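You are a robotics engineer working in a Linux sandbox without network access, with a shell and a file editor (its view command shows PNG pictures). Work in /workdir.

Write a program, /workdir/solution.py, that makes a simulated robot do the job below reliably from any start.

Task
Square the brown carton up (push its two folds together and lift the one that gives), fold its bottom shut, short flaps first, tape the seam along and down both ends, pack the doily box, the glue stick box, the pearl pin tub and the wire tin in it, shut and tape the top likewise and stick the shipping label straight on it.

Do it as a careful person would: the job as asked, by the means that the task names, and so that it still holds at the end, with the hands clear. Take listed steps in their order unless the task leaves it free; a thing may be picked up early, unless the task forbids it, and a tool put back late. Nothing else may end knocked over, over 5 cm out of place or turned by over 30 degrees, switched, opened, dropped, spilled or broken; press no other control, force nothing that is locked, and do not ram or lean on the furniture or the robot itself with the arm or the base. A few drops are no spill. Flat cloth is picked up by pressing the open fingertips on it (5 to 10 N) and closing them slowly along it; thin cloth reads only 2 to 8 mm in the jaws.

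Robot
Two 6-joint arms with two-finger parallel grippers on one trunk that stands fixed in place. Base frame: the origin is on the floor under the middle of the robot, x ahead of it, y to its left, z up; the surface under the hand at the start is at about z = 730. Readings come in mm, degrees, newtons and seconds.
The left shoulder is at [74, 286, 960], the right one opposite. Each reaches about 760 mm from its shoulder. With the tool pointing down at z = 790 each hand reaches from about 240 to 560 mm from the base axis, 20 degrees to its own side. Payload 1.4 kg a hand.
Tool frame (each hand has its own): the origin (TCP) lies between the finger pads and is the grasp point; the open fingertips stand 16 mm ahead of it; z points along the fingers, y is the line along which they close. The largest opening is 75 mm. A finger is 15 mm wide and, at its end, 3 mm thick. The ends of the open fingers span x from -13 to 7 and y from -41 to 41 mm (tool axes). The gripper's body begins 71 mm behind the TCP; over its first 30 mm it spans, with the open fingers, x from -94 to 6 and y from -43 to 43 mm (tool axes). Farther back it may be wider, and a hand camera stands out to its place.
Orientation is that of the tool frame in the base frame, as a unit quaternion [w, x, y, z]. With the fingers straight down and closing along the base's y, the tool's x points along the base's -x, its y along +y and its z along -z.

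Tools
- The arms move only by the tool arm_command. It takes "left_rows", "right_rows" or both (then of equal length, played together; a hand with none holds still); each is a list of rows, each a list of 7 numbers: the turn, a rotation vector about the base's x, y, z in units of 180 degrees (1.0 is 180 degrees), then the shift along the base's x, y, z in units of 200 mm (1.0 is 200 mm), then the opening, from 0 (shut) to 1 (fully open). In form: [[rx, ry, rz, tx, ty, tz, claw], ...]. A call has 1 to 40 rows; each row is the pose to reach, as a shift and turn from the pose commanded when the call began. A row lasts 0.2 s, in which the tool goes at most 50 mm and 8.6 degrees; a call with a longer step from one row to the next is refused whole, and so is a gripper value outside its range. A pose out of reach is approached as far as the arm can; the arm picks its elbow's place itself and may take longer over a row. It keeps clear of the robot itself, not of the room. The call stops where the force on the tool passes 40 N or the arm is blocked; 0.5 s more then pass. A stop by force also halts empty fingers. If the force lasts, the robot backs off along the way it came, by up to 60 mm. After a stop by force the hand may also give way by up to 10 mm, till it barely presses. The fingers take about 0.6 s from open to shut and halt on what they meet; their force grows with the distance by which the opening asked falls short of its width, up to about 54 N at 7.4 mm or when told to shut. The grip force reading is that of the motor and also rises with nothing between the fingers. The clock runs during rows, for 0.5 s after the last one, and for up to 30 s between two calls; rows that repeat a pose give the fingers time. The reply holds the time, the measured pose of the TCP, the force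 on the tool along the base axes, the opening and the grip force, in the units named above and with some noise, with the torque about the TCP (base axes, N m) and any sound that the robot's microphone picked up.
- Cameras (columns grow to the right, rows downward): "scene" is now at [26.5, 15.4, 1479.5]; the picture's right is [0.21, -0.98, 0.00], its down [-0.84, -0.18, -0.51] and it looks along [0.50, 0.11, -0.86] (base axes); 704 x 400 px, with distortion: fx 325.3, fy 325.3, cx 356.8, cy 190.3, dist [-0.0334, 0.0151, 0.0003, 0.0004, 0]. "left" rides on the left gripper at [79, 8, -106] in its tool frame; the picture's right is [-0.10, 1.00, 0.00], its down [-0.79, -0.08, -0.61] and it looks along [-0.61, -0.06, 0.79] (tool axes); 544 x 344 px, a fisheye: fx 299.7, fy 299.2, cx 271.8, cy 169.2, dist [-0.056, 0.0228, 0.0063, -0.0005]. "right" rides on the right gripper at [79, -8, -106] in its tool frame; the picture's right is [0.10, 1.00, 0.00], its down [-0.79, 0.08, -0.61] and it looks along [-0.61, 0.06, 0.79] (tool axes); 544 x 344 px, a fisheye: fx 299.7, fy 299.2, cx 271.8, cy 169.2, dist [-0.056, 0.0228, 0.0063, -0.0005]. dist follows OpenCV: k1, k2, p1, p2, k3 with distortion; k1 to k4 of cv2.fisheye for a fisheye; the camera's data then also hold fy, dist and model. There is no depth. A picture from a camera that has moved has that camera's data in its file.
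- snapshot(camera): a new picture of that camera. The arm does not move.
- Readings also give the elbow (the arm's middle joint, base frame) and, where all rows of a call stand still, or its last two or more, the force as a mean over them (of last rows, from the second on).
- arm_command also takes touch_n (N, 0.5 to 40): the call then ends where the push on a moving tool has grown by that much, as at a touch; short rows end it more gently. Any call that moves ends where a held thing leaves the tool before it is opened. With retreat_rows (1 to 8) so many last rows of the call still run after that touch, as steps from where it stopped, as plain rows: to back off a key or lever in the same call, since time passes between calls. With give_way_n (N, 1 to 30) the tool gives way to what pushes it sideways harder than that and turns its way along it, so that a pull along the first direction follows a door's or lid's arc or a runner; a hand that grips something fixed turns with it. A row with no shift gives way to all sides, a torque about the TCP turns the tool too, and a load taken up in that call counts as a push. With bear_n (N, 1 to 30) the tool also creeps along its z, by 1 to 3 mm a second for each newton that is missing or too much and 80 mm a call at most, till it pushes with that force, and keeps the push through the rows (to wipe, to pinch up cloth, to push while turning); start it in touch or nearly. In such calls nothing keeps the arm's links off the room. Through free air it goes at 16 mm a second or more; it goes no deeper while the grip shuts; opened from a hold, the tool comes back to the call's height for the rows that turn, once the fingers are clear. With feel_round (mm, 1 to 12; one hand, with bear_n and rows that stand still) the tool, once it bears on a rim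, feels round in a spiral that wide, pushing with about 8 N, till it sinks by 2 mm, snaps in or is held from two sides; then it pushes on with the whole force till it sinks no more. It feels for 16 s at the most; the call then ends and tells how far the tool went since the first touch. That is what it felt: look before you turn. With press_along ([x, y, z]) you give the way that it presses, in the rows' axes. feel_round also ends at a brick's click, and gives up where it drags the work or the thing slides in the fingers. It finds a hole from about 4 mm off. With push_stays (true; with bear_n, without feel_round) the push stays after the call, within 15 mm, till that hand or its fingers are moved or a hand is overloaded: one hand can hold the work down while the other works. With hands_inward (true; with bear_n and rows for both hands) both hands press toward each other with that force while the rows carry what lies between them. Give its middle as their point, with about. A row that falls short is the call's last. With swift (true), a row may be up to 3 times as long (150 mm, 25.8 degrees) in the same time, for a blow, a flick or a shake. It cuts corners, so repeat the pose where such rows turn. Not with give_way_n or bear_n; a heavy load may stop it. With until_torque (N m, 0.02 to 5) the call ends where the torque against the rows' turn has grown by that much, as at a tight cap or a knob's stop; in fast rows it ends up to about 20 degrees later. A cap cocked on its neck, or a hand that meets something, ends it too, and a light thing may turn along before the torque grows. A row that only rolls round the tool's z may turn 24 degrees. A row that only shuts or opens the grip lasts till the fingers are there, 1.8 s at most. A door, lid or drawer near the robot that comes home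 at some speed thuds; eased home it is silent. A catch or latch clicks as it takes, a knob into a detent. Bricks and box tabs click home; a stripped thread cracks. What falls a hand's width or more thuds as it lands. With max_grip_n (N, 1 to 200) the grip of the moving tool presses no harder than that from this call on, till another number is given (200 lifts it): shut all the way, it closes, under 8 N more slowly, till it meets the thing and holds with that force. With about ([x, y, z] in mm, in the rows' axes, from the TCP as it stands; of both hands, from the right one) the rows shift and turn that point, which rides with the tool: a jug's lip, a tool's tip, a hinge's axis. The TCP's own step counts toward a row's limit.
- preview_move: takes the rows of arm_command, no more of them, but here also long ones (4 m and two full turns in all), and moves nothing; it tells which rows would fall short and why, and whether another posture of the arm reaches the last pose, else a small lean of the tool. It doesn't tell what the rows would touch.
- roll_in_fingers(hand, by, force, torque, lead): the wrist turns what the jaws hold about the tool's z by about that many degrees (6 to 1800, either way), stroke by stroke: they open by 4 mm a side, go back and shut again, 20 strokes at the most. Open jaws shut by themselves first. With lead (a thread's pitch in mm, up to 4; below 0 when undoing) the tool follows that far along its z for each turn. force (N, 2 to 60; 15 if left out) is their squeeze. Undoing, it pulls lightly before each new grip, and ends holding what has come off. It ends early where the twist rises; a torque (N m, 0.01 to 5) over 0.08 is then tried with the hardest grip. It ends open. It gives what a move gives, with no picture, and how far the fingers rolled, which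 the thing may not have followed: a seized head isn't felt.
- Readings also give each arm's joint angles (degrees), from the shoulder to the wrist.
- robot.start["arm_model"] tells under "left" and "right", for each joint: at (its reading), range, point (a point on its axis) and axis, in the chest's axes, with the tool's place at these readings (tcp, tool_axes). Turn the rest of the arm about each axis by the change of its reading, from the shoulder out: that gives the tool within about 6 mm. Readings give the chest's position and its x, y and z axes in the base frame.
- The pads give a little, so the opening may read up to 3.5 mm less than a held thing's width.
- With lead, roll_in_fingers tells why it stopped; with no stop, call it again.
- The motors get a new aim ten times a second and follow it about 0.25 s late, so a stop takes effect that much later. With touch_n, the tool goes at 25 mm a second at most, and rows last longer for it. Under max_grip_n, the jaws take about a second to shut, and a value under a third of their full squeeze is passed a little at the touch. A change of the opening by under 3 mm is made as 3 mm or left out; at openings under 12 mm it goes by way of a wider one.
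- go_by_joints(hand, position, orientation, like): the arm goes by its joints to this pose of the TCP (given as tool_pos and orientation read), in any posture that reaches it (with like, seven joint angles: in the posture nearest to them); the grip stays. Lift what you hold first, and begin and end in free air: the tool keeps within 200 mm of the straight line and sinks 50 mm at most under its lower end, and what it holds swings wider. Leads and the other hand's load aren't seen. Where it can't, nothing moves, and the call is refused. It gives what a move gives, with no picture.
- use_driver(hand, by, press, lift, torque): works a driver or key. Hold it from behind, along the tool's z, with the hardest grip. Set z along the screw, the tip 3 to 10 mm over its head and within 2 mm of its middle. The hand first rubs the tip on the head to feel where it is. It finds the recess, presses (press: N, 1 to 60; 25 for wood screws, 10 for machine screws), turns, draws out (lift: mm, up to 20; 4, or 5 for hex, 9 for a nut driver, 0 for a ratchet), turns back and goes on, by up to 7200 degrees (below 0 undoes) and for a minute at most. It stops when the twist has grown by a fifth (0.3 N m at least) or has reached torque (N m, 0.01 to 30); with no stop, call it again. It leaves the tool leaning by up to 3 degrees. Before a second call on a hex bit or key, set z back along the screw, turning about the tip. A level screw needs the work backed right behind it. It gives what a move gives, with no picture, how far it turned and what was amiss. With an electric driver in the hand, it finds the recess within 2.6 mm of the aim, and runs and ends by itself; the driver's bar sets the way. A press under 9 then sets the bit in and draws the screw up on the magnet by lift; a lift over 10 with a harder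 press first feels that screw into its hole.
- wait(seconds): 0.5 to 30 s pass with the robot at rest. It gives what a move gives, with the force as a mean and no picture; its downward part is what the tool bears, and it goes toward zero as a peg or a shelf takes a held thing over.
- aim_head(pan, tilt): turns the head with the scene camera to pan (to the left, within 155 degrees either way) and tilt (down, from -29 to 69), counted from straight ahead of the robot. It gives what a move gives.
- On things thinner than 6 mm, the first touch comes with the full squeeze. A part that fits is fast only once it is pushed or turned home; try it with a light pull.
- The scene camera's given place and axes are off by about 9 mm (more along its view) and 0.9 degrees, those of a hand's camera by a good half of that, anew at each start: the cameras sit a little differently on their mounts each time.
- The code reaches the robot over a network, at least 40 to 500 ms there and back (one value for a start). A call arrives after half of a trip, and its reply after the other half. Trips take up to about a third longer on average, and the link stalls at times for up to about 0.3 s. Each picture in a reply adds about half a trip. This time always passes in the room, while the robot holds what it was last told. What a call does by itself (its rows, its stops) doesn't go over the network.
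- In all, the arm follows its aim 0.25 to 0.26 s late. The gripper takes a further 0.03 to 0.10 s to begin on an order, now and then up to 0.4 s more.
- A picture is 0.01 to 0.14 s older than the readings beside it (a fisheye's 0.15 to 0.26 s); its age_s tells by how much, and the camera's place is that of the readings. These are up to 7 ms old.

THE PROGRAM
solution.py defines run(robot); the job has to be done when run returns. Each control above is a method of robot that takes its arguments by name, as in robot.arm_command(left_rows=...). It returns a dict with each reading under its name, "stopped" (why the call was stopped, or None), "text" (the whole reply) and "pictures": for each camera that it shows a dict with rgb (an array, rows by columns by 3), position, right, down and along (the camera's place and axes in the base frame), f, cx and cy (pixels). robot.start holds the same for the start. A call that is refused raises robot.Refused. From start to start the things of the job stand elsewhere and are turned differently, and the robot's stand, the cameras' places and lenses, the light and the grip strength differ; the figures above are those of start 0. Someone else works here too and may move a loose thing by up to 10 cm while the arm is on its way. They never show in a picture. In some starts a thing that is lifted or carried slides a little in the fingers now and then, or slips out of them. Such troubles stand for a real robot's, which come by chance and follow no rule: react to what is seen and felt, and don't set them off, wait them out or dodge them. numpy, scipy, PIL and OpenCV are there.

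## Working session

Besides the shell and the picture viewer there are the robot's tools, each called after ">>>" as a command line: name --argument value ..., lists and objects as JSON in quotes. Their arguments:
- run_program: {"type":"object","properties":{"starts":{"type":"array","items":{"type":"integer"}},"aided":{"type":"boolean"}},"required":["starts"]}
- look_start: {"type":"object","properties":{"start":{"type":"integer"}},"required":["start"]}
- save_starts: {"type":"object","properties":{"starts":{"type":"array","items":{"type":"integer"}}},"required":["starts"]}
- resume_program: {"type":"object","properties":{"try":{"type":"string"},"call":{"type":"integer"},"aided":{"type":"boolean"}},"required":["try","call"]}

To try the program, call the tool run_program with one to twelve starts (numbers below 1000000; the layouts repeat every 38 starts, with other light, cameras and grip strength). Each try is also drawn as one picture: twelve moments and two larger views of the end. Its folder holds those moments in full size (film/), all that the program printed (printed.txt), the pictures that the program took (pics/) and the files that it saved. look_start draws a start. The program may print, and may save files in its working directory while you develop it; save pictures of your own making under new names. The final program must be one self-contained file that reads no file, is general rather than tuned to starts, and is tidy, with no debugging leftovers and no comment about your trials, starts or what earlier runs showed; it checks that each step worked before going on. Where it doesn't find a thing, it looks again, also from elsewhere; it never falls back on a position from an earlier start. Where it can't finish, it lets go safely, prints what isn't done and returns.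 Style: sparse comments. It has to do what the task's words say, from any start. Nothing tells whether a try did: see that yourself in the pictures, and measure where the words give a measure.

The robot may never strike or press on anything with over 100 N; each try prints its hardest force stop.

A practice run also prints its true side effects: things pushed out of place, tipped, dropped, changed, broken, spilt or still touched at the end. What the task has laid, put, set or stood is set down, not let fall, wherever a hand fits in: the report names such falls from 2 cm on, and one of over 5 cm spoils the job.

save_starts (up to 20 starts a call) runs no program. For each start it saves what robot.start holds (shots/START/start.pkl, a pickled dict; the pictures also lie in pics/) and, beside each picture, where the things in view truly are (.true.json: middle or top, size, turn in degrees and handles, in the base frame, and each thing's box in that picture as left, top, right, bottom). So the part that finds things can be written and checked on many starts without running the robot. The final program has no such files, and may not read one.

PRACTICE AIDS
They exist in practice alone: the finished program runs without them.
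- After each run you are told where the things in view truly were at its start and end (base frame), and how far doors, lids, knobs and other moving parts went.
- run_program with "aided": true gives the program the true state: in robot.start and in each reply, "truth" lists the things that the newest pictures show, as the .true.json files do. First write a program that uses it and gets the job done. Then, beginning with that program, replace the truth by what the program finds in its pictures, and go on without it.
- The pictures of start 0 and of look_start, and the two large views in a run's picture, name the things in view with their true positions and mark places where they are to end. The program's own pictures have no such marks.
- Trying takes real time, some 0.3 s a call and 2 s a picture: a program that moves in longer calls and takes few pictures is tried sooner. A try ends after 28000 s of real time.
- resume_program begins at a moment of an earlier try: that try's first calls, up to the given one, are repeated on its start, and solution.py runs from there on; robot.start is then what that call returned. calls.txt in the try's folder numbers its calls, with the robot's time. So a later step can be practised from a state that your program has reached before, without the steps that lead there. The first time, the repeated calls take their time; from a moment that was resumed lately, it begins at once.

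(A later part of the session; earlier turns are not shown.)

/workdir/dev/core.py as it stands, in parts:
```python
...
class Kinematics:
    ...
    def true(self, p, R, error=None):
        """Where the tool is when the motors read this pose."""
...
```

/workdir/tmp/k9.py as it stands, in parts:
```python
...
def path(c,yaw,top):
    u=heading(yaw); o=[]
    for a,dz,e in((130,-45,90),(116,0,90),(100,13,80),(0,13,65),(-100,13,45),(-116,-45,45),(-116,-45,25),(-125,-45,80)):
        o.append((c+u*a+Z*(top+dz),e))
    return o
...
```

```bash
cd /workdir; cat dev/job.py; cat tmp/t1.py
```

```text
from eyes import *

SHORT_HINGE, LONG_HINGE = 158.0, 161.5
SIDE = {'left': -1, 'right': 1}
BENCH, BENCH_YAW = vec(400, -50, TABLE), -58.0
ROLLER, GUN_CENTRE, GUN_WEIGHT = vec(140.5, -49.5, 0), vec(20, -5, 0), 4.3
FRONT_GRIP, BACK_GRIP = (vec(-60, -17, 1), down(0, 25)), (vec(-50, -17, 2), down(180, -20))


class Job:
    def __init__(self, rig, eyes):
        self.rig, self.eyes = rig, eyes

    def press(self, h, p, R, force, at=None):
        return self.rig.kin[h].pressing(p, R, force, at)

    def touch_down(self, h, depth=45):
        """Lowers a hand until it touches; returns the TCP's place there."""
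        self.rig.shift(h, -Z * depth, step=4, touch_n=6)
        return self.rig.pose(h)[0]

    def home(self, *hands):
        rig = self.rig
        rig.follow({h: [(rig.aim[h][0] * [1, 1, 0] + Z * 1000, rig.aim[h][1]), HOME[h]] for h in hands or HANDS}, step=45)

    def slide_flat(self, c, yaw, goal, goal_yaw):
        rig = self.rig
        R = {h: down((yaw + goal_yaw) / 4 + 45, 0, SIDE[h] * 20) for h in HANDS}
        along = {'left': -45, 'right': 185}
        u, v = axes(yaw)
        across = {h: float(np.clip((300 - (c + u * along[h])[0]) / v[0], 10, 90)) for h in HANDS}

        def spot(h, t):
            u, v = axes(yaw + (goal_yaw - yaw) * t)
            return c + (goal - c) * t + u * along[h] + v * across[h]

        rig.follow({h: [(spot(h, 0) + Z * z, R[h], 0) for z in (150, 48)] for h in HANDS}, step=40)
        z = {h: self.touch_down(h)[2] - TABLE for h in HANDS}
        paths = {h: [] for h in HANDS}
        for t in [0, 0, *np.linspace(0, 1, 14), 1]:
            for h in HANDS:
                way = spot(h, 1) - spot(h, 0)
                drag = 2.5 * min(1, t * 4) * way / max(15, np.linalg.norm(way))
                paths[h].append(self.press(h, spot(h, t) + Z * z[h], R[h], drag - Z * 5))
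        rig.follow(paths)
        rig.follow({h: [(rig.pose(h)[0] + Z * dz, R[h]) for dz in (0, 30)] for h in HANDS})

    def square_up(self, c, yaw, gauge=10):
        rig = self.rig
        u = heading(yaw)
        R = {'left': down(yaw + 90, 0, -35), 'right': down(yaw + 90, 0, 30)}
        jaws = {'left': 0, 'right': gauge}
        fold = {'left': c - u * (LENGTH / 2 + 11), 'right': c + u * (LENGTH / 2 + WIDTH + 11)}
        rig.follow({h: [(fold[h] + u * SIDE[h] * 24 + Z * z, R[h], jaws[h]) for z in (60, 38)] for h in HANDS})
        z = {h: self.touch_down(h)[2] - TABLE for h in HANDS}
        rig.follow({h: [self.press(h, fold[h] + u * SIDE[h] * gap + Z * z[h], R[h], -u * SIDE[h] * push - Z * 2.5)
                        for gap, push in ((24, 0), (16, 2), (0, 4), (0, 7), (0, 9))] for h in HANDS}, step=6)
        a, b = (rig.pose(h)[0] for h in HANDS)
        print('contact',z,a,b,np.dot(b-a,u))
        hinge = b - WIDTH * tilted(u, Z, 2)

        def arc(plan):
            push = [f * tilted(u, Z, 0.6 * (t - 2)) for t, f in plan]
            rig.follow({'left': [self.press('left', a, R['left'], u * np.dot(f, u) - Z * 2.5) for f in push],
                        'right': [self.press('right', hinge + WIDTH * tilted(u, Z, t), R['right'], -f)
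                                  for (t, _), f in zip(plan, push)]})

        arc([(2, 13), (3, 16), (5, 17), (8, 17), (12, 17), (16, 16), (20, 15), (25, 14), (30, 12), (35, 11), (40, 10)])
        span = np.dot(rig.pose('right')[0] - rig.pose('left')[0] - (b - a), u)
        print('span',span,rig.force('left'),rig.force('right'))
        arc([(t, np.interp(t, (40, 60, 90), (10, 7, 5))) for t in range(45, 91, 5)])
        hinge += u * np.dot(rig.pose('left')[0] - a, u)
        a = rig.pose('left')[0]
        rig.follow({'left': [(a - u * back + Z * up, R['left']) for back, up in ((12, 8), (50, 70), (170, 190))]})
        rig.follow({'right': [self.press('right', hinge + WIDTH * tilted(u, Z, t), R['right'], -Z * 3) for t in range(94, 135, 4)]})
        rig.wait(1)
        rig.follow({'right': [(hinge + WIDTH * tilted(u, Z, t) + 4 * tilted(u, Z, t - 90), R['right']) for t in range(130, 79, -5)]})
        rig.shift('right', Z * 60 + u * 30)

    def stand_up(self, c, yaw, goal, goal_yaw):
        """Lifts the lying tube by its near upper flap and stands it on its far end."""
        rig = self.rig
        half = HEIGHT / 2 + FLAP - 1
        start = c + heading(yaw + 90) * half
        end = goal - heading(goal_yaw + 90) * (WIDTH / 2 + BOARD)

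        def hold(tilt, slack=0, lift=0, back=0):
            u, v = axes(np.interp(tilt, (30, 85), (yaw, goal_yaw)))
            edge = start + (end - start) * np.interp(tilt, (28, 65), (0, 1)) + Z * lift
            T = turn(u, -tilt)
            p = edge + T @ (-v * (half + HEIGHT / 2 + 42) + Z * (WIDTH + 1.5 * BOARD) - u * 15)
            z = -T @ tilted(-v, Z, slack)
            R = frame(tilted(z, u, 24), np.cross(u, z))
            return p - R[:, 2] * back, R

        p, R = hold(0, 30, 0, 75)
        rig.follow({'left': [(p + Z * 60, R, 75), (p, R), hold(0, 30)]})
        rig.follow({'left': [(*hold(30 * k, 30 - 30 * k), 75 - 75 * k) for k in np.linspace(0, 1, 9)]}, max_grip_n=30)
        rig.grip('left', 0, 30)
        rig.follow({'left': [hold(t, 0, np.interp(t, (30, 35, 60, 90), (15, 25, 40, 50))) for t in range(30, 91, 5)]}, step=20, spin=5)
        print(self.touch_down('left', 70) - hold(90)[0])
        rig.grip('left', 50)
        rig.shift('left', Z * 55 - heading(goal_yaw) * 30)

    def fold(self, h, hinge, inward, posture, last, holder, long=False, twist=0.0):
        """Pushes a flap round its hinge with a fingertip; posture(tip, deg) gives the hand's pose for that."""
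        rig = self.rig
        lag = 0.0
        held, was = rig.aim[holder], rig.pose(holder)[0]
        for stage in ((-5, 3, 10, 16, 22, 28), (35, 45), (*range(55, last, 12), last)):
            paths = {h: [], holder: []}
            for deg in stage:
                if long:
                    tip = inward * 49 * math.sin(math.radians(deg)) + Z * np.interp(deg, (25, 45, 60, 90, 95), (57, 46, 33, 0, -4))
                else:
                    tip = np.interp(deg, (0, 65, 120), (52, 51, 48)) * tilted(Z, inward, deg)
                force = np.interp(deg, (-5, 25, 60), (0, 8, 7.5) if long else (0, 6, 5)) * tilted(inward, -Z, min(deg + (0 if long else 15), 90))
                p, R, jaws = posture(hinge + tip - 2 * tilted(inward, -Z, deg), deg)
                paths[h].append((*self.press(h, p + inward * lag * np.interp(deg, (45, 90), (1, 0.3)), R, force), jaws))
                turned = turn(Z, np.interp(deg, (3, 22), (0, twist))) @ held[1]
                paths[holder].append(self.press(holder, held[0], turned, -force * [1, 1, 0], p))
            rig.follow(paths, step=12)
            slip = p - rig.pose(h)[0] + rig.pose(holder)[0] - was
            lag += np.dot(slip, inward)
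            rig.snap('scene'); self.eyes.note((deg, slip, round(lag), rig.force('left'), rig.force('right')))

    def arrive(self, goals, above=55):
        self.rig.follow({h: [(p + Z * above, R, jaws), (p, R, jaws)] for h, (p, R, jaws) in goals.items()})

    def shut(self, c, yaw, skew):
        """Folds the four upper flaps; the left hand stays on the long ones, across the seam."""
        rig = self.rig
        u, v = axes(yaw)
        short = {h: c + Z * SHORT_HINGE + u * SIDE[h] * (LENGTH + BOARD) / 2 for h in HANDS}
        R = down(yaw + 90, 25, 6)

        def astride_end(inward, up, jaws, lean=6):
            R = down(yaw + 90, 25, lean)
            return short['right'] - u * inward + Z * up - R[:, 2] * 16 - R[:, 1] * jaws / 2, R, jaws

        # The right short flap is creased against its wall, so that it stays down by itself.
        self.arrive({'right': astride_end(-28, 46, 70),
                     'left': (short['left'] + 45 * tilted(Z, -u, 6), down(yaw + skew, 25, -6), 70)})
        rig.grip('left', 0)
        self.fold('right', short['right'], -u, lambda tip, deg: (tip - R[:, 2] * 16 + u * 38, R, 70), 110, 'left', twist=90 - skew)
        rig.follow({'right': [astride_end(36, -32, 50), astride_end(26, -38, 34), astride_end(16, -38, 18)]}, step=6, max_grip_n=200)
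        rig.wait(1.5)
        rig.snap('scene'); self.eyes.note(('pinched', rig.opening('right')))
        rig.follow({'right': [astride_end(*k) for k in ((26, -38, 36), (38, -28, 56), (44, -8, 70), (44, 25, 70), (30, 95, 70))]}, step=14)
        self.arrive({'right': (c + Z * (LONG_HINGE + 45) - v * (WIDTH + BOARD) / 2 + u * 55, down(yaw, 0), 70)})
        rig.grip('right', 0)
        rig.snap('scene'); self.eyes.note(('both', rig.opening('right')))
        rig.grip('left', 40)
        rig.shift('left', Z * 55)

        # The left hand straddles the far long flap: one finger folds the short flap, the other will back the carton.
        def astride_side(tip, deg):
            R = down(yaw, np.interp(deg, (30, 80), (35, 12)))
            return tip - R[:, 2] * 16 - R[:, 0] * np.interp(deg, (30, 80), (-8, 4)) + v * 50, R, 62

        self.arrive({'left': astride_side(short['left'] - u * 25 + Z * 48, 0)})
        self.fold('left', short['left'], u, astride_side, 92, 'right')
        rig.grip('right', 40)
        rig.shift('right', Z * 60)
        rig.snap('scene'); self.eyes.note('shorts')

        along = float(np.clip(np.dot(rig.pose('left')[0] - c, u), -65, -30))
        near, far = (c + Z * LONG_HINGE + v * side * (WIDTH + BOARD) / 2 + u * along for side in (-1, 1))
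        print('along', along)

        def corner(tip, deg):
            R = down(yaw, 0, 45)
            return tip - R[:, 2] * 16 - R[:, 1] * 36, R, 72

        rig.move('right', *corner(near - v * 45 + u * 80 + Z * 115, 0))
        self.arrive({'right': corner(near - v * 22 + Z * 57, 0)}, 30)
        self.fold('right', near, v, corner, 93, 'left', long=True)
        rig.move('right', *self.press('right', *rig.pose('right'), -Z * 12 + v))
        rig.snap('scene'); self.eyes.note(('near', rig.force('left'), rig.force('right')))

        def closed(tip, deg):
            R = down(yaw, 40)
            return tip - R[:, 2] * 16 - R[:, 0] * 4 - v * 2, R, 0

        p, R = rig.pose('left')
        rig.follow({'left': [(p, R), (p + Z * 25, down(yaw, 20)), (p + Z * 55, down(yaw, 35)), (far + Z * 105 + v * 10, down(yaw, 45), 62),
                             closed(far + v * 28 + Z * 90, 0), closed(far + v * 24 + Z * 57, 0)]}, step=20)
        self.fold('left', far, -v, closed, 93, 'right', long=True)
        rig.wait(2)
        rig.follow({'left': [closed(far - v * back + Z * up, 0) for back, up in ((40, 25), (20, 55), (-10, 120))],
                    'right': [corner(near + v * back + Z * up, 0) for back, up in ((40, 25), (20, 55), (-10, 120))]}, step=14)

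    def gun_grip(self, gun, reverse):
        """The right hand's pose on the handle of the gun, which lies at (middle, yaw)."""
        T = turn(Z, gun[1])
        p, R = BACK_GRIP if reverse else FRONT_GRIP
        return gun[0] * [1, 1, 0] + Z * (TABLE + 29) + T @ p, T @ R

    def take_gun(self, gun, reverse):
        rig = self.rig
        p, R = self.gun_grip(gun, reverse)
        rig.follow({'right': [(p + Z * 150, R, 55), (p + Z * 50, R)]}, step=45, spin=8)
        rig.move('right', p + Z * 2, step=12)
        rig.grip('right', 0)
        print('gun grip', rig.opening('right'), rig.pose('right')[0] - p)
        rig.kin['right'].load = GUN_WEIGHT, R.T @ (gun[0] * [1, 1, 0] + Z * (TABLE + 29) + turn(Z, gun[1]) @ GUN_CENTRE - p)
        rig.shift('right', Z * 80, step=15)

    def lay_gun(self, gun, reverse):
        rig = self.rig
        p, R = self.gun_grip(gun, reverse)
        rig.move('right', p + Z * 80, R)
        rig.move('right', p + Z * 25, step=15)
        print('gun hang', rig.pose('right')[0] - p - Z * 25, np.degrees(rotvec(rig.pose('right')[1] @ R.T)), rig.force('right'), rig.state['right_moment'])
        rig.move('right', p, step=5)
        rig.kin['right'].load = 0.0, 0 * Z
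        rig.move('right', p)
        rig.grip('right', 55)
        rig.shift('right', Z * 90, step=20)
import sys; sys.path.insert(0,'/workdir/dev')
from dbg import *
ROLLER=vec(140.5,-49.5,0)
def grasp(gx,phi):
    return vec(gx,-17,2),down(180,-phi)
def tool(P,tau,yaw,gx=-50,phi=20):
    u,v=axes(yaw); x=-tilted(Z,-u,tau); G=np.column_stack([x,cross(-v,x),-v])
    p,R=grasp(gx,phi); return P+G@(p-ROLLER),G@R
```

```bash
cd /workdir; cat dev/dbg.py; cat dev/eyes.py; cat dev/vision.py; cat dev/hm.py dev/montage.py
```

```text
from eyes import *
import pickle, os, json
np.set_printoptions(precision=1, suppress=True, linewidth=200)
class Halt(Exception): pass
class Spy:
    """Wraps the robot: logs each call, keeps truth."""
    def __init__(s, robot):
        s.r=robot; s.start=robot.start; s.Refused=robot.Refused; s.quiet=False; s.strict=False; s.n=0; s.truth={}; s.log=[]
        s._t(robot.start)
    def _t(s,r):
        for t in r.get('truth',[]) or []: s.truth[t['name']]=t
    def __getattr__(s,name):
        f=getattr(s.r,name)
        def g(**k):
            r=f(**k); s.n+=1; s._t(r)
            s.log.append((s.n,name,k,{a:b for a,b in r.items() if a not in('pictures','text')}))
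            if name not in('snapshot','preview_move') and (not s.quiet or any('out of reach' in a for a in r) or (r['stopped'] and not (s.quiet==2 and 'as much as was asked' in r['stopped']))):
                hs=[h for h in HANDS if h+'_rows' in k or k.get('hand')==h]
                o={a:b for a,b in k.items() if not a.endswith('_rows') and a not in ('like','position','orientation','hand')}
                line=f'  #{s.n} {name[:4]} {o if o else ""} '
                for h in hs:
                    line+=f"{h[0].upper()} {np.array(r[h+'_tool_pos'])} F{np.array(r[h+'_ft_force'])} o{r[h+'_opening']} g{r[h+'_finger_force']} "
                known=('left_','right_','chest','head','time','text','truth','pictures','stopped')
                ex={a:b for a,b in r.items() if not a.startswith(known) and 'joints allow' not in a}
                print(line, (r['stopped'] or '').replace('; the commanded pose now lies on the row\'s line, as far along as the tool got',' [line]').replace('the force on the tool changed by as much as was asked','touch'), ex or '')
            if getattr(s,'strict',0) is True and name=='arm_command' and (any('out of reach' in a for a in r) or (r['stopped'] and 'as much as was asked' not in r['stopped'] and 'held thing' not in r['stopped'])): raise Halt()
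            return r
        return g
    def show(s,*keys):
        for n,t in s.truth.items():
            if any(k in n for k in keys):
                print('   T',n.replace('brown carton','bc'),t.get('centre',t.get('top')),{a:t[a] for a in ('yaw','tilt','now','size') if a in t})
    def dump(s,name='log.pkl'):
        pickle.dump(s.log,open(name,'wb'))
def load_cam(path):
    d=json.load(open(path+'.json')); d['rgb']=cv2.imread(path+'.png')[...,::-1]
    return Camera(d)
def camera_pose(h, at, target, up):
    """tool pose such that the hand camera stands at `at`, looking at target, picture-up (toward the fingertips' side) near `up`"""
    s=1 if h=='left' else -1
    Rc=Rot.from_matrix(np.column_stack([[-0.10*s,1,0],[-0.79,-0.08*s,-0.61],[-0.61,-0.06*s,0.79]])).as_matrix()
    a=unit(np.array(target,float)-at); d=-unit(up-a*np.dot(a,up))
    R=np.column_stack([np.cross(d,a),d,a])@Rc.T
    return at-R@vec(79,8*s,-106),R
def rectify(cam,z,x0,x1,y0,y1,s=2.0,grid=50):
    xs=np.arange(x1,x0,-1/s); ys=np.arange(y1,y0,-1/s)
    P=np.stack([*np.meshgrid(xs,ys,indexing='ij'),np.full((len(xs),len(ys)),z)],-1)
    px=cam.project(P).astype(np.float32)
    im=cv2.remap(np.ascontiguousarray(cam.rgb[...,::-1]),px[...,0],px[...,1],cv2.INTER_CUBIC)
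    if grid:
        ov=im.copy()
        for x in np.arange(math.ceil(x0/grid)*grid,x1,grid):
            r=int((x1-x)*s); cv2.line(ov,(0,r),(im.shape[1],r),(255,255,255),1); cv2.putText(im,str(int(x)),(0,r-2),0,0.4,(0,0,255),1); cv2.putText(ov,str(int(x)),(0,r-2),0,0.4,(0,0,255),1)
        for y in np.arange(math.ceil(y0/grid)*grid,y1,grid):
            c=int((y1-y)*s); cv2.line(ov,(c,0),(c,im.shape[0]),(255,255,255),1); cv2.putText(im,str(int(y)),(c+1,10),0,0.4,(0,0,255),1); cv2.putText(ov,str(int(y)),(c+1,10),0,0.4,(0,0,255),1)
        im=cv2.addWeighted(im,0.6,ov,0.4,0)
    return im
def tile(ims,c):
    H=max(i.shape[0] for i in ims); W=max(i.shape[1] for i in ims); rows=(len(ims)+c-1)//c
    m=np.zeros((rows*H,c*W,3),np.uint8)
    for k,i in enumerate(ims): m[k//c*H:k//c*H+i.shape[0],k%c*W:k%c*W+i.shape[1]]=i
    return m

def carton_state(robot):
    T=robot.truth; o=[]
    c=T.get('brown carton')
    if c: o.append(f"c{[round(x) for x in c['centre']]} y{c['yaw']:.0f} t{c['tilt']}")
    for n,t in sorted(T.items()):
        if 'now' in t and abs(t['now'])>1.5 and 'back wall' not in n and 'right wall' not in n: o.append(''.join(w[0] for w in n.split()[2:])+f"={t['now']:.0f}")
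    print('   T',' '.join(o))

def begin(robot, ck=None):
    """ck: 'run/name' of a checkpoint saved by mark()"""
    import glob
    robot=Spy(robot); extra={}
    if not ck: return robot,Rig(robot),extra
    run,name=ck.split('/')
    d=pickle.load(open(glob.glob(f'/workdir/runs/{run}_*')[0]+f'/ck_{name}.pkl','rb'))
    g=Rig.__new__(Rig); g.__dict__.update(d['rig']); g.robot=robot
    for k in g.kin.values(): k.__dict__.setdefault('load',(0.0,Z*0))
    if 'left_tool_pos' in robot.start: g.state=robot.start
    robot.n,extra=d['n'],d['extra']
    robot.truth={**d['truth'],**robot.truth}
    return robot,g,extra
def mark(g,name,**extra):
    rig={k:v for k,v in g.__dict__.items() if k!='robot'}; rig['state']={k:v for k,v in g.state.items() if k!='pictures'}
    pickle.dump(dict(rig=rig,n=g.robot.n,extra=extra,truth=g.robot.truth),open(f'ck_{name}.pkl','wb'))
    print('CK',name,'call',g.robot.n)

def offline_kin(s=2):
    st=pickle.load(open(f'/workdir/shots/{s}/start.pkl','rb'))
    return {h:Kinematics(st['arm_model'][h],np.array(st['chest position'])) for h in HANDS}

def hand_points(jaws=75):
    g=jaws/2; P=[]
    for s in(-1,1):
        for x,z,t in((7,16,3),(-8,16,3),(-29,-5,10),(-50,-27,16),(-72,-36,19),(-94,-45,23),(-94,-60,23),(7,-60,23),(7,-48,23),(7,-16,13)):
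            P+=[(x,s*g,z),(x,s*(g+t),z)]
        P+=[(x,s*43,z) for x in(-94,-44,6) for z in(-60,-82)]
        P+=[(95,s*20,-119),(79,s*20,-103),(79,s*20,-135),(40,0,-117)]
    P+=[(-44+30*math.cos(a),30*math.sin(a),z) for a in np.arange(0,6.2,.785) for z in(-120,-165,-210)]
    return np.array(P,float)
def plate_clear(p,R,jaws=75):
    P=p+hand_points(jaws)@R.T
    return np.maximum(P[:,0]-160,P[:,2]-862).min()
def check(K,h,poses,jaws=75):
    return (round(min(K[h].margin(*w[:2]) for w in poses)),round(min(plate_clear(*w[:2],jaws) for w in poses)))

class TruthEyes(Eyes):
    def __init__(s,g): s.g=s.rig=g; s.r=g.robot
    def flat(s):
        s.g.snap('scene')
        if 'brown carton' not in s.r.truth: s.r.aim_head(pan=0,tilt=60); s.g.snap('scene')
        T=s.r.truth; t=T['brown carton']; yaw=t['yaw']
        if 'brown carton left top flap' in T and 'brown carton right top flap' in T:
            yaw=bearing(np.subtract(T['brown carton right top flap']['centre'],T['brown carton left top flap']['centre']))
        return vec(*t['centre'][:2],730),yaw
    def gun(s):
        s.look(-35,58); t=s.r.truth['teal tape gun']; print('   gun',t['centre'],t['yaw'],t['tilt']); return vec(*t['centre']),t['yaw']
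    def note(s,t):
        print(t,end=''); carton_state(s.r)
    def standing(s,snap=True):
        if snap: s.g.snap('scene')
        T=s.r.truth; t=T['brown carton']; skew=T['brown carton left wall']['now']
        c=vec(*t['centre'][:2],730)+heading(t['yaw']+skew)*71.75
        return c,t['yaw'],skew

def arm_spheres(kin,p,R,jaws):
    q,P=kin.solve(p,R)
    if q is None: return None
    _,_,ax,_=kin.forward(q); s,el,j4,w=P; d=unit(w-j4); n=ax[1]; a5=np.cross(d,n)
    L=lambda a,b,k: [a+(b-a)*t for t in np.linspace(0,1,k)]
    o=[(c,33.3) for c in L(w+a5*68+d*5.6,w+d*5.6,3)]+[(c,36) for c in L(j4,el,6)]+[(j4+n*s*12+a5*3.6,43.3) for s in(-1,1)]
    o+=[(c,24) for c in L(w,p+R@vec(-44,0,-100),4)]+[(p+R@vec(a,s*40,-69),5) for a in np.linspace(-87,-3,4) for s in(-1,0,1)]
    o+=[(c,6) for s in(-1,1) for c in L(p+R@vec(0,s*(jaws/2+2),8),p+R@vec(-15,s*(jaws/2+12),-45),3)+[p+R@vec(-50,s*(jaws/2+12),-40),p+R@vec(-84,s*(jaws/2+12),-50)]]
    o+=[(p+R@vec(79,0,-119),16),(p+R@vec(40,0,-117),10),(p+R@vec(-88,0,-100),10)]
    return np.array([a for a,b in o]),np.array([b for a,b in o])
def arm_gap(K,left,right):
    A=arm_spheres(K['left'],*left);B=arm_spheres(K['right'],*right)
    if A is None or B is None: return -99
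    return (np.linalg.norm(A[0][:,None]-B[0],axis=2)-A[1][:,None]-B[1]).min()
class DryRig(Rig):
    """Checks commanded poses without a robot."""
    def __init__(s,start=2,verbose=True):
        s.kin=offline_kin(start); s.aim=dict(HOME); s.jaws={h:75. for h in HANDS}; s.verbose=verbose; s.worst=[99,999,999]; s.state={}; s.robot=None
    def pose(s,h): return s.aim[h]
    def force(s,h): return Z*0
    def opening(s,h): return s.jaws[h]
    def snap(s,c): pass
    def wait(s,t): pass
    def play(s,tracks,**o):
        m={h:99 for h in tracks}; gap=999; pl=999
        for i in range(len(next(iter(tracks.values())))):
            for h,t in tracks.items():
                s.aim[h],s.jaws[h]=t[i][:2],t[i][2]; m[h]=min(m[h],s.kin[h].margin(*t[i][:2])); pl=min(pl,plate_clear(*t[i]))
            gap=min(gap,arm_gap(s.kin,*[(*s.aim[h],s.jaws[h]) for h in HANDS]))
        s.worst=[min(s.worst[0],*m.values()),min(s.worst[1],gap),min(s.worst[2],pl)]
        if s.verbose and (s.verbose>1 or min(m.values())<8 or gap<15 or pl<15):
            import inspect
            f=[x for x in inspect.stack() if x.filename.endswith(('job.py','solution.py')) or 'tmp/' in x.filename]
            print('  ',' < '.join(f'{x.function}:{x.lineno}' for x in f[:2]),{h[0]:round(v) for h,v in m.items()},'gap',round(gap),'plate',round(pl))
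class NoEyes:
    def note(s,t): pass
from vision import *

HOME = {'left': (vec(290, 390, 1000), down(0, 20)), 'right': (vec(290, -400, 1000), down(0, 20))}
ARM_SPREAD = vec(1.2, 0.6, 1, 3, 2, 2, 9, 9, 4, 0.5, 0.5, 1)
LENS_SPREAD = {'scene': vec(9, 9, 12, 0.9, 0.9, 0.9), 'left': vec(5, 5, 6, 0.5, 0.5, 0.5), 'right': vec(5, 5, 6, 0.5, 0.5, 0.5)}
SURVEY = {
    'left': ((350, 140, 890, 20, -25, -40), (260, -90, 870, 10, 10, -45), (250, -90, 950, -5, 5, -20),
             (300, 90, 850, -60, 30, 0), (370, -120, 850, -80, 50, -10), (380, 140, 870, -80, 25, -15),
             (410, 30, 870, -85, -20, 40), (380, 20, 860, -65, 55, 30)),
    'right': ((360, -110, 850, 35, 55, 25), (330, -210, 880, 30, 10, 25), (260, 150, 920, -45, 35, 45),
              (280, 20, 920, -20, -15, 40), (250, -30, 970, -40, -15, 5), (260, -230, 940, -45, 15, 45),
              (400, -50, 860, -30, 50, 0), (300, -250, 940, 40, 0, -45))}


class Eyes:
    def __init__(self, rig):
        self.rig = rig

    def snap(self, name):
        cam = self.rig.snap(name)
        tint = chroma(cam.rgb)
        warmth = tint[..., 0] - tint[..., 1]
        table = (warmth < -0.1) & (cam.rgb.sum(2) > 200)
        cam.warmth = (warmth - (np.median(warmth[table]) if table.sum() > 2000 else np.percentile(warmth, 10))) / 0.92
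        return cam

    def look(self, pan, tilt):
        self.rig.state = self.rig.robot.aim_head(pan=float(pan), tilt=float(tilt))
        return self.snap('scene')

    def calibrate(self, c, yaw, known=False):
        """Pictures of the flat carton from many postures tell where the hands and cameras truly are."""
        rig = self.rig
        cams = [self.look(*way) for way in ((-25, 55), (20, 66), (0, 60))]
        shift = np.clip(c + 70 * heading(yaw) - (380, -80, TABLE), (-40, -70, 0), (50, 60, 0))
        for h in HANDS:
            for posture in SURVEY[h]:
                rig.move(h, posture[:3] + shift, down(*posture[3:]), step=45, spin=8)
                cams.append(self.snap(h))
            rig.follow({h: [HOME[h]]}, step=45, spin=8)
        self.cams = cams
        return self.solve(cams, c, yaw, known)

    def solve(self, cams, c, yaw, known):
        rig = self.rig
        names = ('scene', *HANDS)
        spread = np.concatenate([vec(30, 30, 10) * (0.001 if known else 1), *(LENS_SPREAD[n] for n in names), ARM_SPREAD, ARM_SPREAD])

        def split(x):
            return dict(zip(names, x[3:21].reshape(3, 6))), dict(zip(HANDS, x[21:].reshape(2, 12)))

        def model(x):
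            lens, arm = split(x)
            return (lying(c + vec(*x[:2], 0), yaw + x[2], 2.1),
                    [rig.viewpoint(cam, lens[cam.name], arm.get(cam.name)) for cam in cams])

        x, share = fit(cams, model, np.zeros(45), lambda x: x / spread, (40, 30, 20, 12, 6, 3, 3))
        print('calibration', x[:3], share, *split(x))
        rig.lens_error, arm = split(x)
        for h in HANDS:
            rig.kin[h].error = arm[h]
            rig.aim[h] = rig.kin[h].true(*rig.order[h])
        return c + vec(*x[:2], 0), yaw + x[2]
from core import *

LENGTH, WIDTH, HEIGHT, FLAP, BOARD = 200.0, 140.0, 91.0, 70.5, 3.5
SHORT_HEIGHT = 84.0


def axes(yaw):
    return heading(yaw), heading(yaw + 90)


def tilted(a, b, deg):
    return a * math.cos(math.radians(deg)) + b * math.sin(math.radians(deg))


def carton(centre, R, skew=90.0, upper=(0, 0, 0, 0), lower=(0, 0, 0, 0)):
    """The panels as (middle, half sides). R: length, width, tube axis; flaps: left, right, near, far."""
    u, v, w = R.T
    side = tilted(u, v, skew)
    out = tilted(u, v, skew - 90)
    walls = ((-u * LENGTH / 2, -out, side, WIDTH, SHORT_HEIGHT), (u * LENGTH / 2, out, side, WIDTH, SHORT_HEIGHT),
             (-side * WIDTH / 2, -v, u, LENGTH, HEIGHT), (side * WIDTH / 2, v, u, LENGTH, HEIGHT))
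    panels = []
    for k, (at, normal, along, length, height) in enumerate(walls):
        middle = centre + at + normal * BOARD / 2
        panels.append([middle, along * (length / 2 + 0.7), w * (height / 2 + 2.5), normal * BOARD / 2])
        for end, angles in ((w, upper), (-w, lower)):
            d = tilted(end, -normal, angles[k])
            panels.append([middle + end * height / 2 + d * (FLAP + 2.5) / 2, along * (length / 2 - 2.8),
                           d * (FLAP - 2.5) / 2, tilted(normal, end, angles[k]) * BOARD / 2])
    return np.array(panels)


def lying(c, yaw, skew):
    """The tube on its front wall, whose middle is at c."""
    u, v = axes(yaw)
    return carton(c + Z * BOARD + tilted(u, Z, skew) * WIDTH / 2, np.column_stack([u, Z, -v]), skew)


def chroma(rgb):
    level = np.log(np.asarray(rgb, np.float32) + 6)
    return np.stack([level[..., 0] - level[..., 1], level[..., 2] - level[..., 1]], -1)


def hits(solids, origin, rays):
    """Distance along each ray to each box (inf for a miss)."""
    inverse = np.linalg.inv(solids[:, 1:])
    o = np.einsum('kj,kji->ki', origin - solids[:, 0], inverse)
    d = np.einsum('nj,kji->nki', rays, inverse) + 1e-12
    a, b = (-1 - o) / d, (1 - o) / d
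    enter, leave = np.minimum(a, b).max(2), np.maximum(a, b).min(2)
    return np.where((enter < leave) & (enter > 0), enter, np.inf)


def outline(cam, solids, spacing):
    """Points on the outline of the boxes: their box, place on it, pixel and outward normal."""
    index, local, along = [], [], []
    for k, solid in enumerate(solids):
        for axis in range(3):
            count = int(2 * np.linalg.norm(solid[1 + axis]) / spacing)
            for a, b in ((-1, -1), (-1, 1), (1, -1), (1, 1)):
                for t in (np.arange(count) + 0.5) / max(count, 1) * 2 - 1:
                    index.append(k)
                    local.append([1, *np.roll([t, a, b], axis)])
                    along.append(unit(solid[1 + axis]))
    index, local = np.array(index), np.array(local)
    pts = np.einsum('ni,nij->nj', local, solids[index])
    px = cam.project(pts)
    tangent = cam.project(pts + np.array(along)) - px
    normal = tangent[:, ::-1] * [1, -1] / (np.linalg.norm(tangent, axis=1)[:, None] + 1e-9)
    size = vec(*cam.rgb.shape[1::-1])
    seen = ((pts - cam.p) @ cam.R[:, 2] > 30) & (px > 4).all(1) & (px < size - 5).all(1)
    index, local, px, normal = index[seen], local[seen], px[seen], normal[seen]
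    if not len(px):
        return index, local, px, normal
    free = {s: np.all([np.isinf(hits(solids, cam.p, cam.rays(px + normal * s * d))).all(1) for d in (0.05, 3)], 0) for s in (1, -1)}
    keep = free[1] ^ free[-1]
    return index[keep], local[keep], px[keep], (normal * np.where(free[1], 1, -1)[:, None])[keep]


def find_edges(cam, px, normal, reach):
    """How far along each normal the thing's colour gives way to the table's, and whether it does."""
    d = np.arange(-reach - 4, reach + 4.01, 0.5)
    at = (px[:, None] + normal[:, None] * d[:, None]).astype(np.float32)
    f = cv2.remap(cam.warmth, at[..., 0], at[..., 1], cv2.INTER_LINEAR, borderValue=0.5)
    total = np.cumsum(np.clip(f, -0.1, 1.1), 1)
    n = f.shape[1] - 16
    inside, outside = (total[:, 5:5 + n] - total[:, 0:n]) / 5, (total[:, 15:15 + n] - total[:, 10:10 + n]) / 5
    score = np.where((inside > 0.72) & (outside < 0.25), inside - outside + 1 - 0.3 * np.abs(d[8:-8]) / reach, 0)
    best = score.argmax(1)
    rows = np.arange(len(px))
    window = f[rows[:, None], best[:, None] + np.arange(1, 16)]
    hi, lo = inside[rows, best][:, None], outside[rows, best][:, None]
    share = np.clip((window - lo) / np.maximum(hi - lo, 0.1), 0, 1)
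    return d[best + 8] + (share.sum(1) - 7.5) * 0.5, score[rows, best] > 0


def fit(cams, model, x, prior, reaches=(24, 12, 6, 3, 3), spacing=8.0):
    """model(x) gives the boxes and each camera's pose; prior(x) further residuals. Returns x and the share of good edges."""
    x = np.array(x, float)

    def place(x):
        solids, poses = model(x)
        for cam, (p, R) in zip(cams, poses):
            cam.p, cam.R = p, R
        return solids

    for reach in reaches:
        solids, marks, count = place(x), [], 0
        for cam in cams:
            index, local, px, normal = outline(cam, solids, spacing)
            count += len(px)
            if len(px):
                d, ok = find_edges(cam, px, normal, reach)
                marks.append((cam, index[ok], local[ok], (px + normal * d[:, None])[ok], normal[ok]))

        def residual(x):
            solids = place(x)
            return np.concatenate([((cam.project(np.einsum('ni,nij->nj', local, solids[index])) - px) * normal).sum(1)
                                   for cam, index, local, px, normal in marks] + [prior(x)])

        r = residual(x)
        n = len(r) - len(prior(x))
        J = np.column_stack([(residual(x + 0.01 * e) - r) / 0.01 for e in np.eye(len(x))])
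        step = np.zeros(len(x))
        for scale in np.geomspace(reach, max(0.6, reach / 6), 6):
            w = np.ones(len(r))
            w[:n] = 0.25 / (1 + ((r + J @ step)[:n] / scale) ** 2) ** 2
            step = -np.linalg.solve(J.T @ (J * w[:, None]) + 1e-9 * np.eye(len(x)), J.T @ (r * w))
        x += step
    r = residual(x)[:n]
    fit.last = marks, r, np.linalg.inv(J.T @ (J * w[:, None]) + 1e-9 * np.eye(len(x)))
    return x, np.sum(np.abs(r) < 1.5) / max(count, 1)
#!/usr/bin/env python3
"""hm.py run name x0,y0,x1,y1 scale cols [flip]: crops of pictures"""
import sys,glob,cv2,numpy as np,os
run=sorted(glob.glob(f'/workdir/runs/{sys.argv[1]}*'))[-1]; ims=[]; s=float(sys.argv[-2]); c=int(sys.argv[-1])
for spec in sys.argv[2:-2]:
    name,box=spec.split(':'); x0,y0,x1,y1=map(int,box.split(','))
    for f in sorted(glob.glob(f'{run}/pics/*{name}*.png')):
        if os.path.basename(f).startswith('000'): continue
        im=cv2.imread(f)
        if im.shape[1]==544: im=im[::-1,::-1]
        im=cv2.resize(np.ascontiguousarray(im[y0:y1,x0:x1]),None,fx=s,fy=s,interpolation=cv2.INTER_CUBIC)
        cv2.putText(im,os.path.basename(f)[:-4],(3,14),0,0.5,(0,0,255),1); ims.append(im)
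H=max(i.shape[0] for i in ims); W=max(i.shape[1] for i in ims); rows=(len(ims)+c-1)//c
m=np.zeros((rows*H,c*W,3),np.uint8)
for k,i in enumerate(ims): m[k//c*H:k//c*H+i.shape[0],k%c*W:k%c*W+i.shape[1]]=i
cv2.imwrite('/workdir/tmp/a.png',m); print(len(ims),m.shape)
#!/usr/bin/env python3
"""montage.py run_dir [names...] [-s scale] [-c cols] [-o out] [-r x0,y0,x1,y1]"""
import sys,glob,os,cv2,numpy as np,argparse
ap=argparse.ArgumentParser(); ap.add_argument('run'); ap.add_argument('names',nargs='*')
ap.add_argument('-s',type=float,default=1); ap.add_argument('-c',type=int,default=2); ap.add_argument('-o',default='/workdir/tmp/a.png'); ap.add_argument('-r',default=None)
a=ap.parse_args()
run=sorted(glob.glob(f'/workdir/runs/{a.run}*'))[-1] if a.run!='last' else sorted(glob.glob('/workdir/runs/*'),key=os.path.getmtime)[-1]
fs=[]
for n in a.names or ['*']:
    fs+=sorted(glob.glob(f'{run}/pics/*{n}*.png'.replace('**','*').replace('**','*')) if not n.startswith('/') else glob.glob(run+n))
fs=[f for f in fs if not os.path.basename(f).startswith('000') or '000' in a.names]
ims=[]
for f in fs:
    im=cv2.imread(f)
    if a.r and im.shape[1]!=544:
        x0,y0,x1,y1=map(int,a.r.split(',')); im=im[y0:y1,x0:x1]
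    im=cv2.resize(im,None,fx=a.s,fy=a.s,interpolation=cv2.INTER_CUBIC if a.s>1 else cv2.INTER_AREA)
    cv2.putText(im,os.path.basename(f)[:-4],(3,14),0,0.5,(0,0,255),1); ims.append(im)
H=max(i.shape[0] for i in ims); W=max(i.shape[1] for i in ims)
rows=(len(ims)+a.c-1)//a.c
m=np.zeros((rows*H,a.c*W,3),np.uint8)
for k,i in enumerate(ims): m[k//a.c*H:k//a.c*H+i.shape[0],k%a.c*W:k%a.c*W+i.shape[1]]=i
cv2.imwrite(a.o,m); print(run,len(ims),m.shape)
```

```bash
cd /workdir; ls runs/059_start2 runs/059_start2/pics; cat runs/059_start2/printed.txt; python3 dev/hm.py 059 left:170,130,400,330 2 4
```

```text
runs/059_start2:
calls.txt
ck_drawn.pkl
film
film.png
pics
printed.txt
solution.py

runs/059_start2/pics:
105_scene.json
105_scene.png
114_left.json
114_left.png
118_left.json
118_left.png
123_left.json
123_left.png
127_left.json
127_left.png
132_left.json
132_left.png
136_left.json
136_left.png
141_left.json
141_left.png
146_scene.json
146_scene.png
149_scene.json
149_scene.png
near roller uvz [-2.  -1.  14.7] F [ 0.  -0.4 -3.2] Mv 0.19 axis dip 0.3  []
pressed roller uvz [-2.  -2.8 -2.9] F [-0.5 -0.3  7.4] Mv -0.12 axis dip -2.6  []
   T c[386, 0, 735] y-88 t2 lw=2
20 roller uvz [-12.   -4.2  -2.6] F [ 0.4 -0.   6.4] Mv -0.36 axis dip -2.3  []
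   T c[386, 0, 735] y-88 t2 lw=2
50 roller uvz [-38.9  -4.8  -1.3] F [1.1 0.1 4.4] Mv -0.38 axis dip -2.2  []
   T c[386, 0, 735] y-88 t2 lw=2
90 roller uvz [-73.3  -5.9   0.1] F [ 3.4 -0.3  5.2] Mv -0.45 axis dip -2.6  []
   T c[386, 0, 735] y-88 t2 lw=2
CK drawn call 103
('up', 15) roller uvz [-74.5 -20.2   6.7] F [ 4.9 -3.6 -6.5] Mv 0.1 axis dip 2.9  []
   T c[386, 0, 735] y-88 t2 lw=2
('up', 40) roller uvz [-76.9 -25.1  29. ] F [ 3.9 -1.9 -5.9] Mv 0.09 axis dip 4.0  []
   T c[386, 0, 735] y-88 t2 lw=2
('up', 80) roller uvz [-88.   -9.4  77.9] F [ 1.4 -0.5 -5.7] Mv 0.08 axis dip 1.1  []
   T c[386, 0, 735] y-88 t2 lw=2
7 (800, 1840, 3)
```

View /workdir/tmp/a.png

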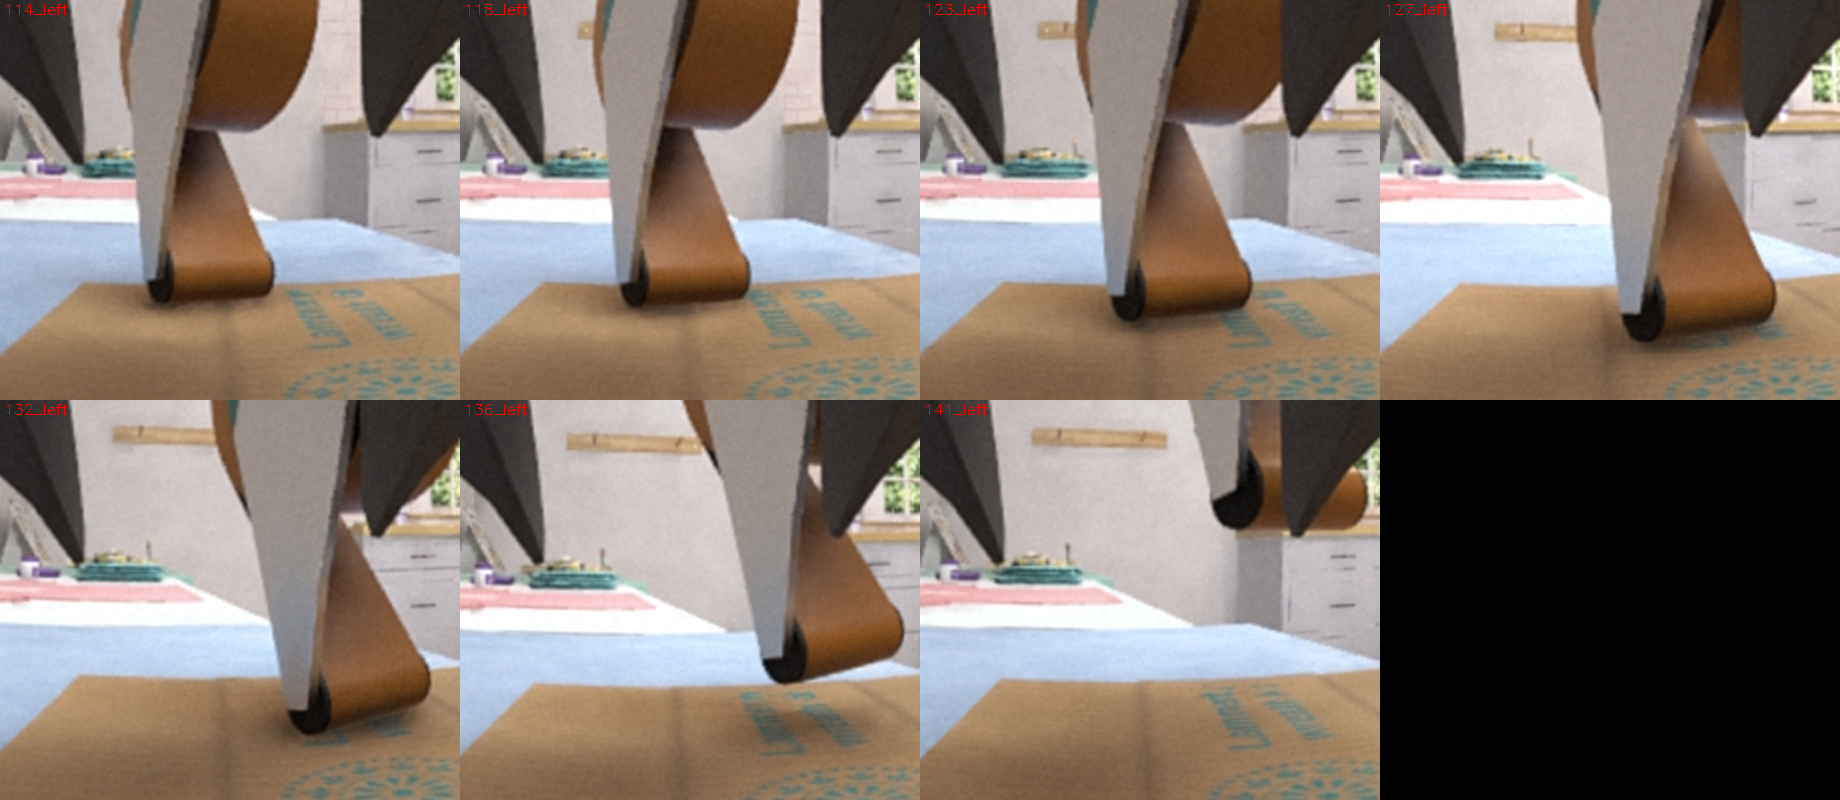

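```bash
cd /workdir; python3 dev/hm.py 059 14?_scene:150,60,600,400 2 2; tail -n 45 runs/059_start2/calls.txt | cut -c1-200
```

```text
2 (680, 1800, 3)
78 98.3 s arm_command
79 100.1 s arm_command
80 101.6 s arm_command
81 107.5 s arm_command
82 109.1 s wait
83 110.4 s aim_head
84 110.6 s snapshot
85 115.0 s arm_command
86 116.8 s arm_command
87 118.5 s wait
88 120.9 s arm_command
89 122.6 s wait
90 123.7 s wait
91 123.8 s snapshot
92 125.1 s arm_command
93 126.8 s wait
94 127.9 s wait
95 128.0 s snapshot
96 129.6 s arm_command
97 131.2 s wait
98 132.3 s wait
99 132.5 s snapshot
100 134.2 s arm_command
101 135.8 s wait
102 137.0 s wait
103 137.1 s snapshot
104 139.4 s arm_command
105 141.1 s wait
106 142.2 s wait
107 142.4 s snapshot
108 143.9 s arm_command
109 145.5 s wait
110 146.7 s wait
111 146.8 s snapshot
112 148.6 s arm_command
113 150.2 s wait
114 151.4 s wait
115 151.5 s snapshot
116 155.6 s arm_command
117 157.1 s arm_command
118 158.2 s aim_head
119 158.3 s snapshot
120 161.1 s arm_command
121 162.2 s aim_head
122 162.4 s snapshot
```

View /workdir/tmp/a.png

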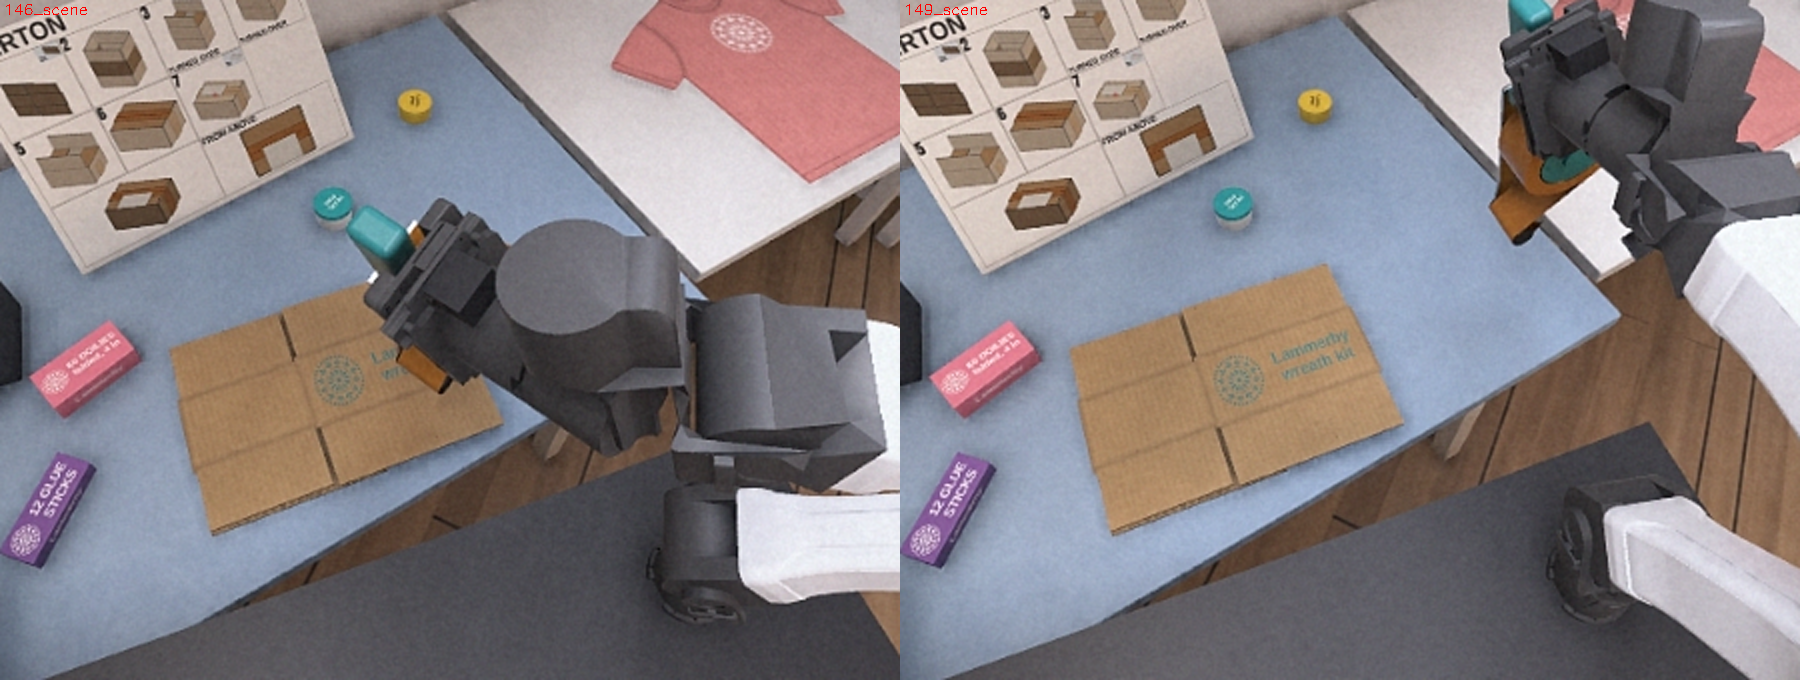

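```bash
cd /workdir; python3 - <<'E'
import json
d=json.load(open('shots/2/pics/000_right.true.json')) if __import__('os').path.exists('shots/2/pics/000_right.true.json') else None
import glob
print(glob.glob('shots/2/pics/*'))
seen=set()
for f in glob.glob('shots/2/pics/*.true.json'):
    for t in json.load(open(f))['things']:
        if t['name'] not in seen:
            seen.add(t['name']); print({k:v for k,v in t.items() if k!='box'})
E
for r in runs/*; do echo -n "$r:$(ls $r/pics 2>/dev/null | grep -c 'right.png') "; done
```

```text
['shots/2/pics/000_scene.png', 'shots/2/pics/000_left.json', 'shots/2/pics/000_left.png', 'shots/2/pics/000_scene.json', 'shots/2/pics/000_scene.true.json', 'shots/2/pics/000_right.true.json', 'shots/2/pics/000_right.png', 'shots/2/pics/000_left.true.json', 'shots/2/pics/000_right.json']
{'name': 'brown carton', 'centre': [386.0, 0.0, 732.0], 'size': [200.0, 91.0, 4.0], 'yaw': -88.0, 'tilt': 0, 'foot_top_z': [730.0, 733.0]}
{'name': 'doily box', 'centre': [496.0, 194.0, 746.0], 'size': [105.0, 54.0, 32.0], 'yaw': -64.0, 'tilt': 0, 'foot_top_z': [730.0, 762.0]}
{'name': 'brown carton inside', 'top': [347.0, -1.0, 803.0], 'size': [188.0, 128.0], 'yaw': -88.0}
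{'name': 'glue stick box', 'centre': [346.0, 247.0, 741.0], 'size': [108.0, 40.0, 22.0], 'yaw': -36.0, 'tilt': 0, 'foot_top_z': [730.0, 752.0]}
{'name': 'pearl pin tub', 'centre': [630.0, -142.0, 747.0], 'size': [52.0, 52.0, 35.0], 'yaw': 127.0, 'tilt': 0, 'foot_top_z': [730.0, 765.0]}
{'name': 'wire tin', 'centre': [788.0, -315.0, 743.0], 'size': [51.0, 51.0, 26.0], 'yaw': 159.0, 'tilt': 0, 'foot_top_z': [730.0, 756.0]}
{'name': 'shipping label', 'centre': [539.0, 330.0, 805.0], 'size': [76.0, 114.0, 0.0], 'yaw': -91.0, 'tilt': 0, 'foot_top_z': [804.0, 806.0]}
{'name': 'doily ruffle', 'centre': [202.0, 558.0, 769.0], 'size': [51.0, 50.0, 63.0], 'yaw': -16.0, 'tilt': 0, 'foot_top_z': [738.0, 801.0]}
{'name': 'ribbon bow', 'centre': [390.0, 595.0, 762.0], 'size': [66.0, 79.0, 47.0], 'yaw': 101.0, 'tilt': 0, 'foot_top_z': [739.0, 786.0]}
{'name': 'teal tape gun', 'centre': [497.0, -400.0, 759.0], 'size': [307.0, 125.0, 58.0], 'yaw': 16.0, 'tilt': 0, 'foot_top_z': [730.0, 788.0], 'handles': [[412.0, -442.0, 759.0]]}
{'name': 'pick board', 'centre': [277.0, 617.0, 743.0], 'size': [172.0, 252.0, 26.0], 'yaw': -79.0, 'tilt': 0, 'foot_top_z': [730.0, 756.0]}
{'name': 'brown carton right bottom flap', 'centre': [315.0, -173.0, 734.0], 'handles': [[287.0, -151.0, 733.0]], 'moves': 'turns', 'axis': [-0.03, 1.0, -0.03], 'pivot': [350.0, -171.0, 734.0], 'now': -0.0, 'shut_open': [90.0, 0.0]}
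runs/003_start2:1 runs/004_start2:4 runs/005_start2:9 runs/006_start2:3 runs/007_start2:1 runs/008_start2:2 runs/009_start2:2 runs/010_start2:2 runs/011_start2:2 runs/012_start2:2 runs/013_start2:1 runs/014_start2:0 runs/015_start2:0 runs/016_start2:0 runs/017_start2:0 runs/018_start2:0 runs/019_start2:0 runs/020_start2:1 runs/021_start0:1 runs/021_start2:1 runs/021_start33:1 runs/021_start8:1 runs/022_start116:1 runs/022_start2:1 runs/022_start40:1 runs/022_start78:1 runs/023_start78:1 runs/024_start2:1 runs/025_start2:4 runs/026_start2:1 runs/027_start2:0 runs/028_start2:1 runs/029_start2:1 runs/030_start2:0 runs/031_start2:0 runs/032_start2:0 runs/033_start2:0 runs/034_start2:0 runs/035_start2:3 runs/036_start2:0 runs/037_start2:0 runs/038_start2:8 runs/039_start2:0 runs/040_start2:0 runs/041_start2:0 runs/042_start2:0 runs/043_start2:0 runs/044_start2:0 runs/045_start2:0 runs/046_start2:23 runs/046_start40:23 runs/046_start78:23 runs/047_start17:19 runs/047_start33:19 runs/047_start8:19 runs/048_start2:9 runs/049_start2:0 runs/050_start2:0 runs/051_start2:0 runs/052_start2:0 runs/053_start2:0 runs/054_start2:0 runs/055_start2:0 runs/056_start2:0 runs/057_start2:0 runs/058_start2:0 runs/059_start2:0 
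```

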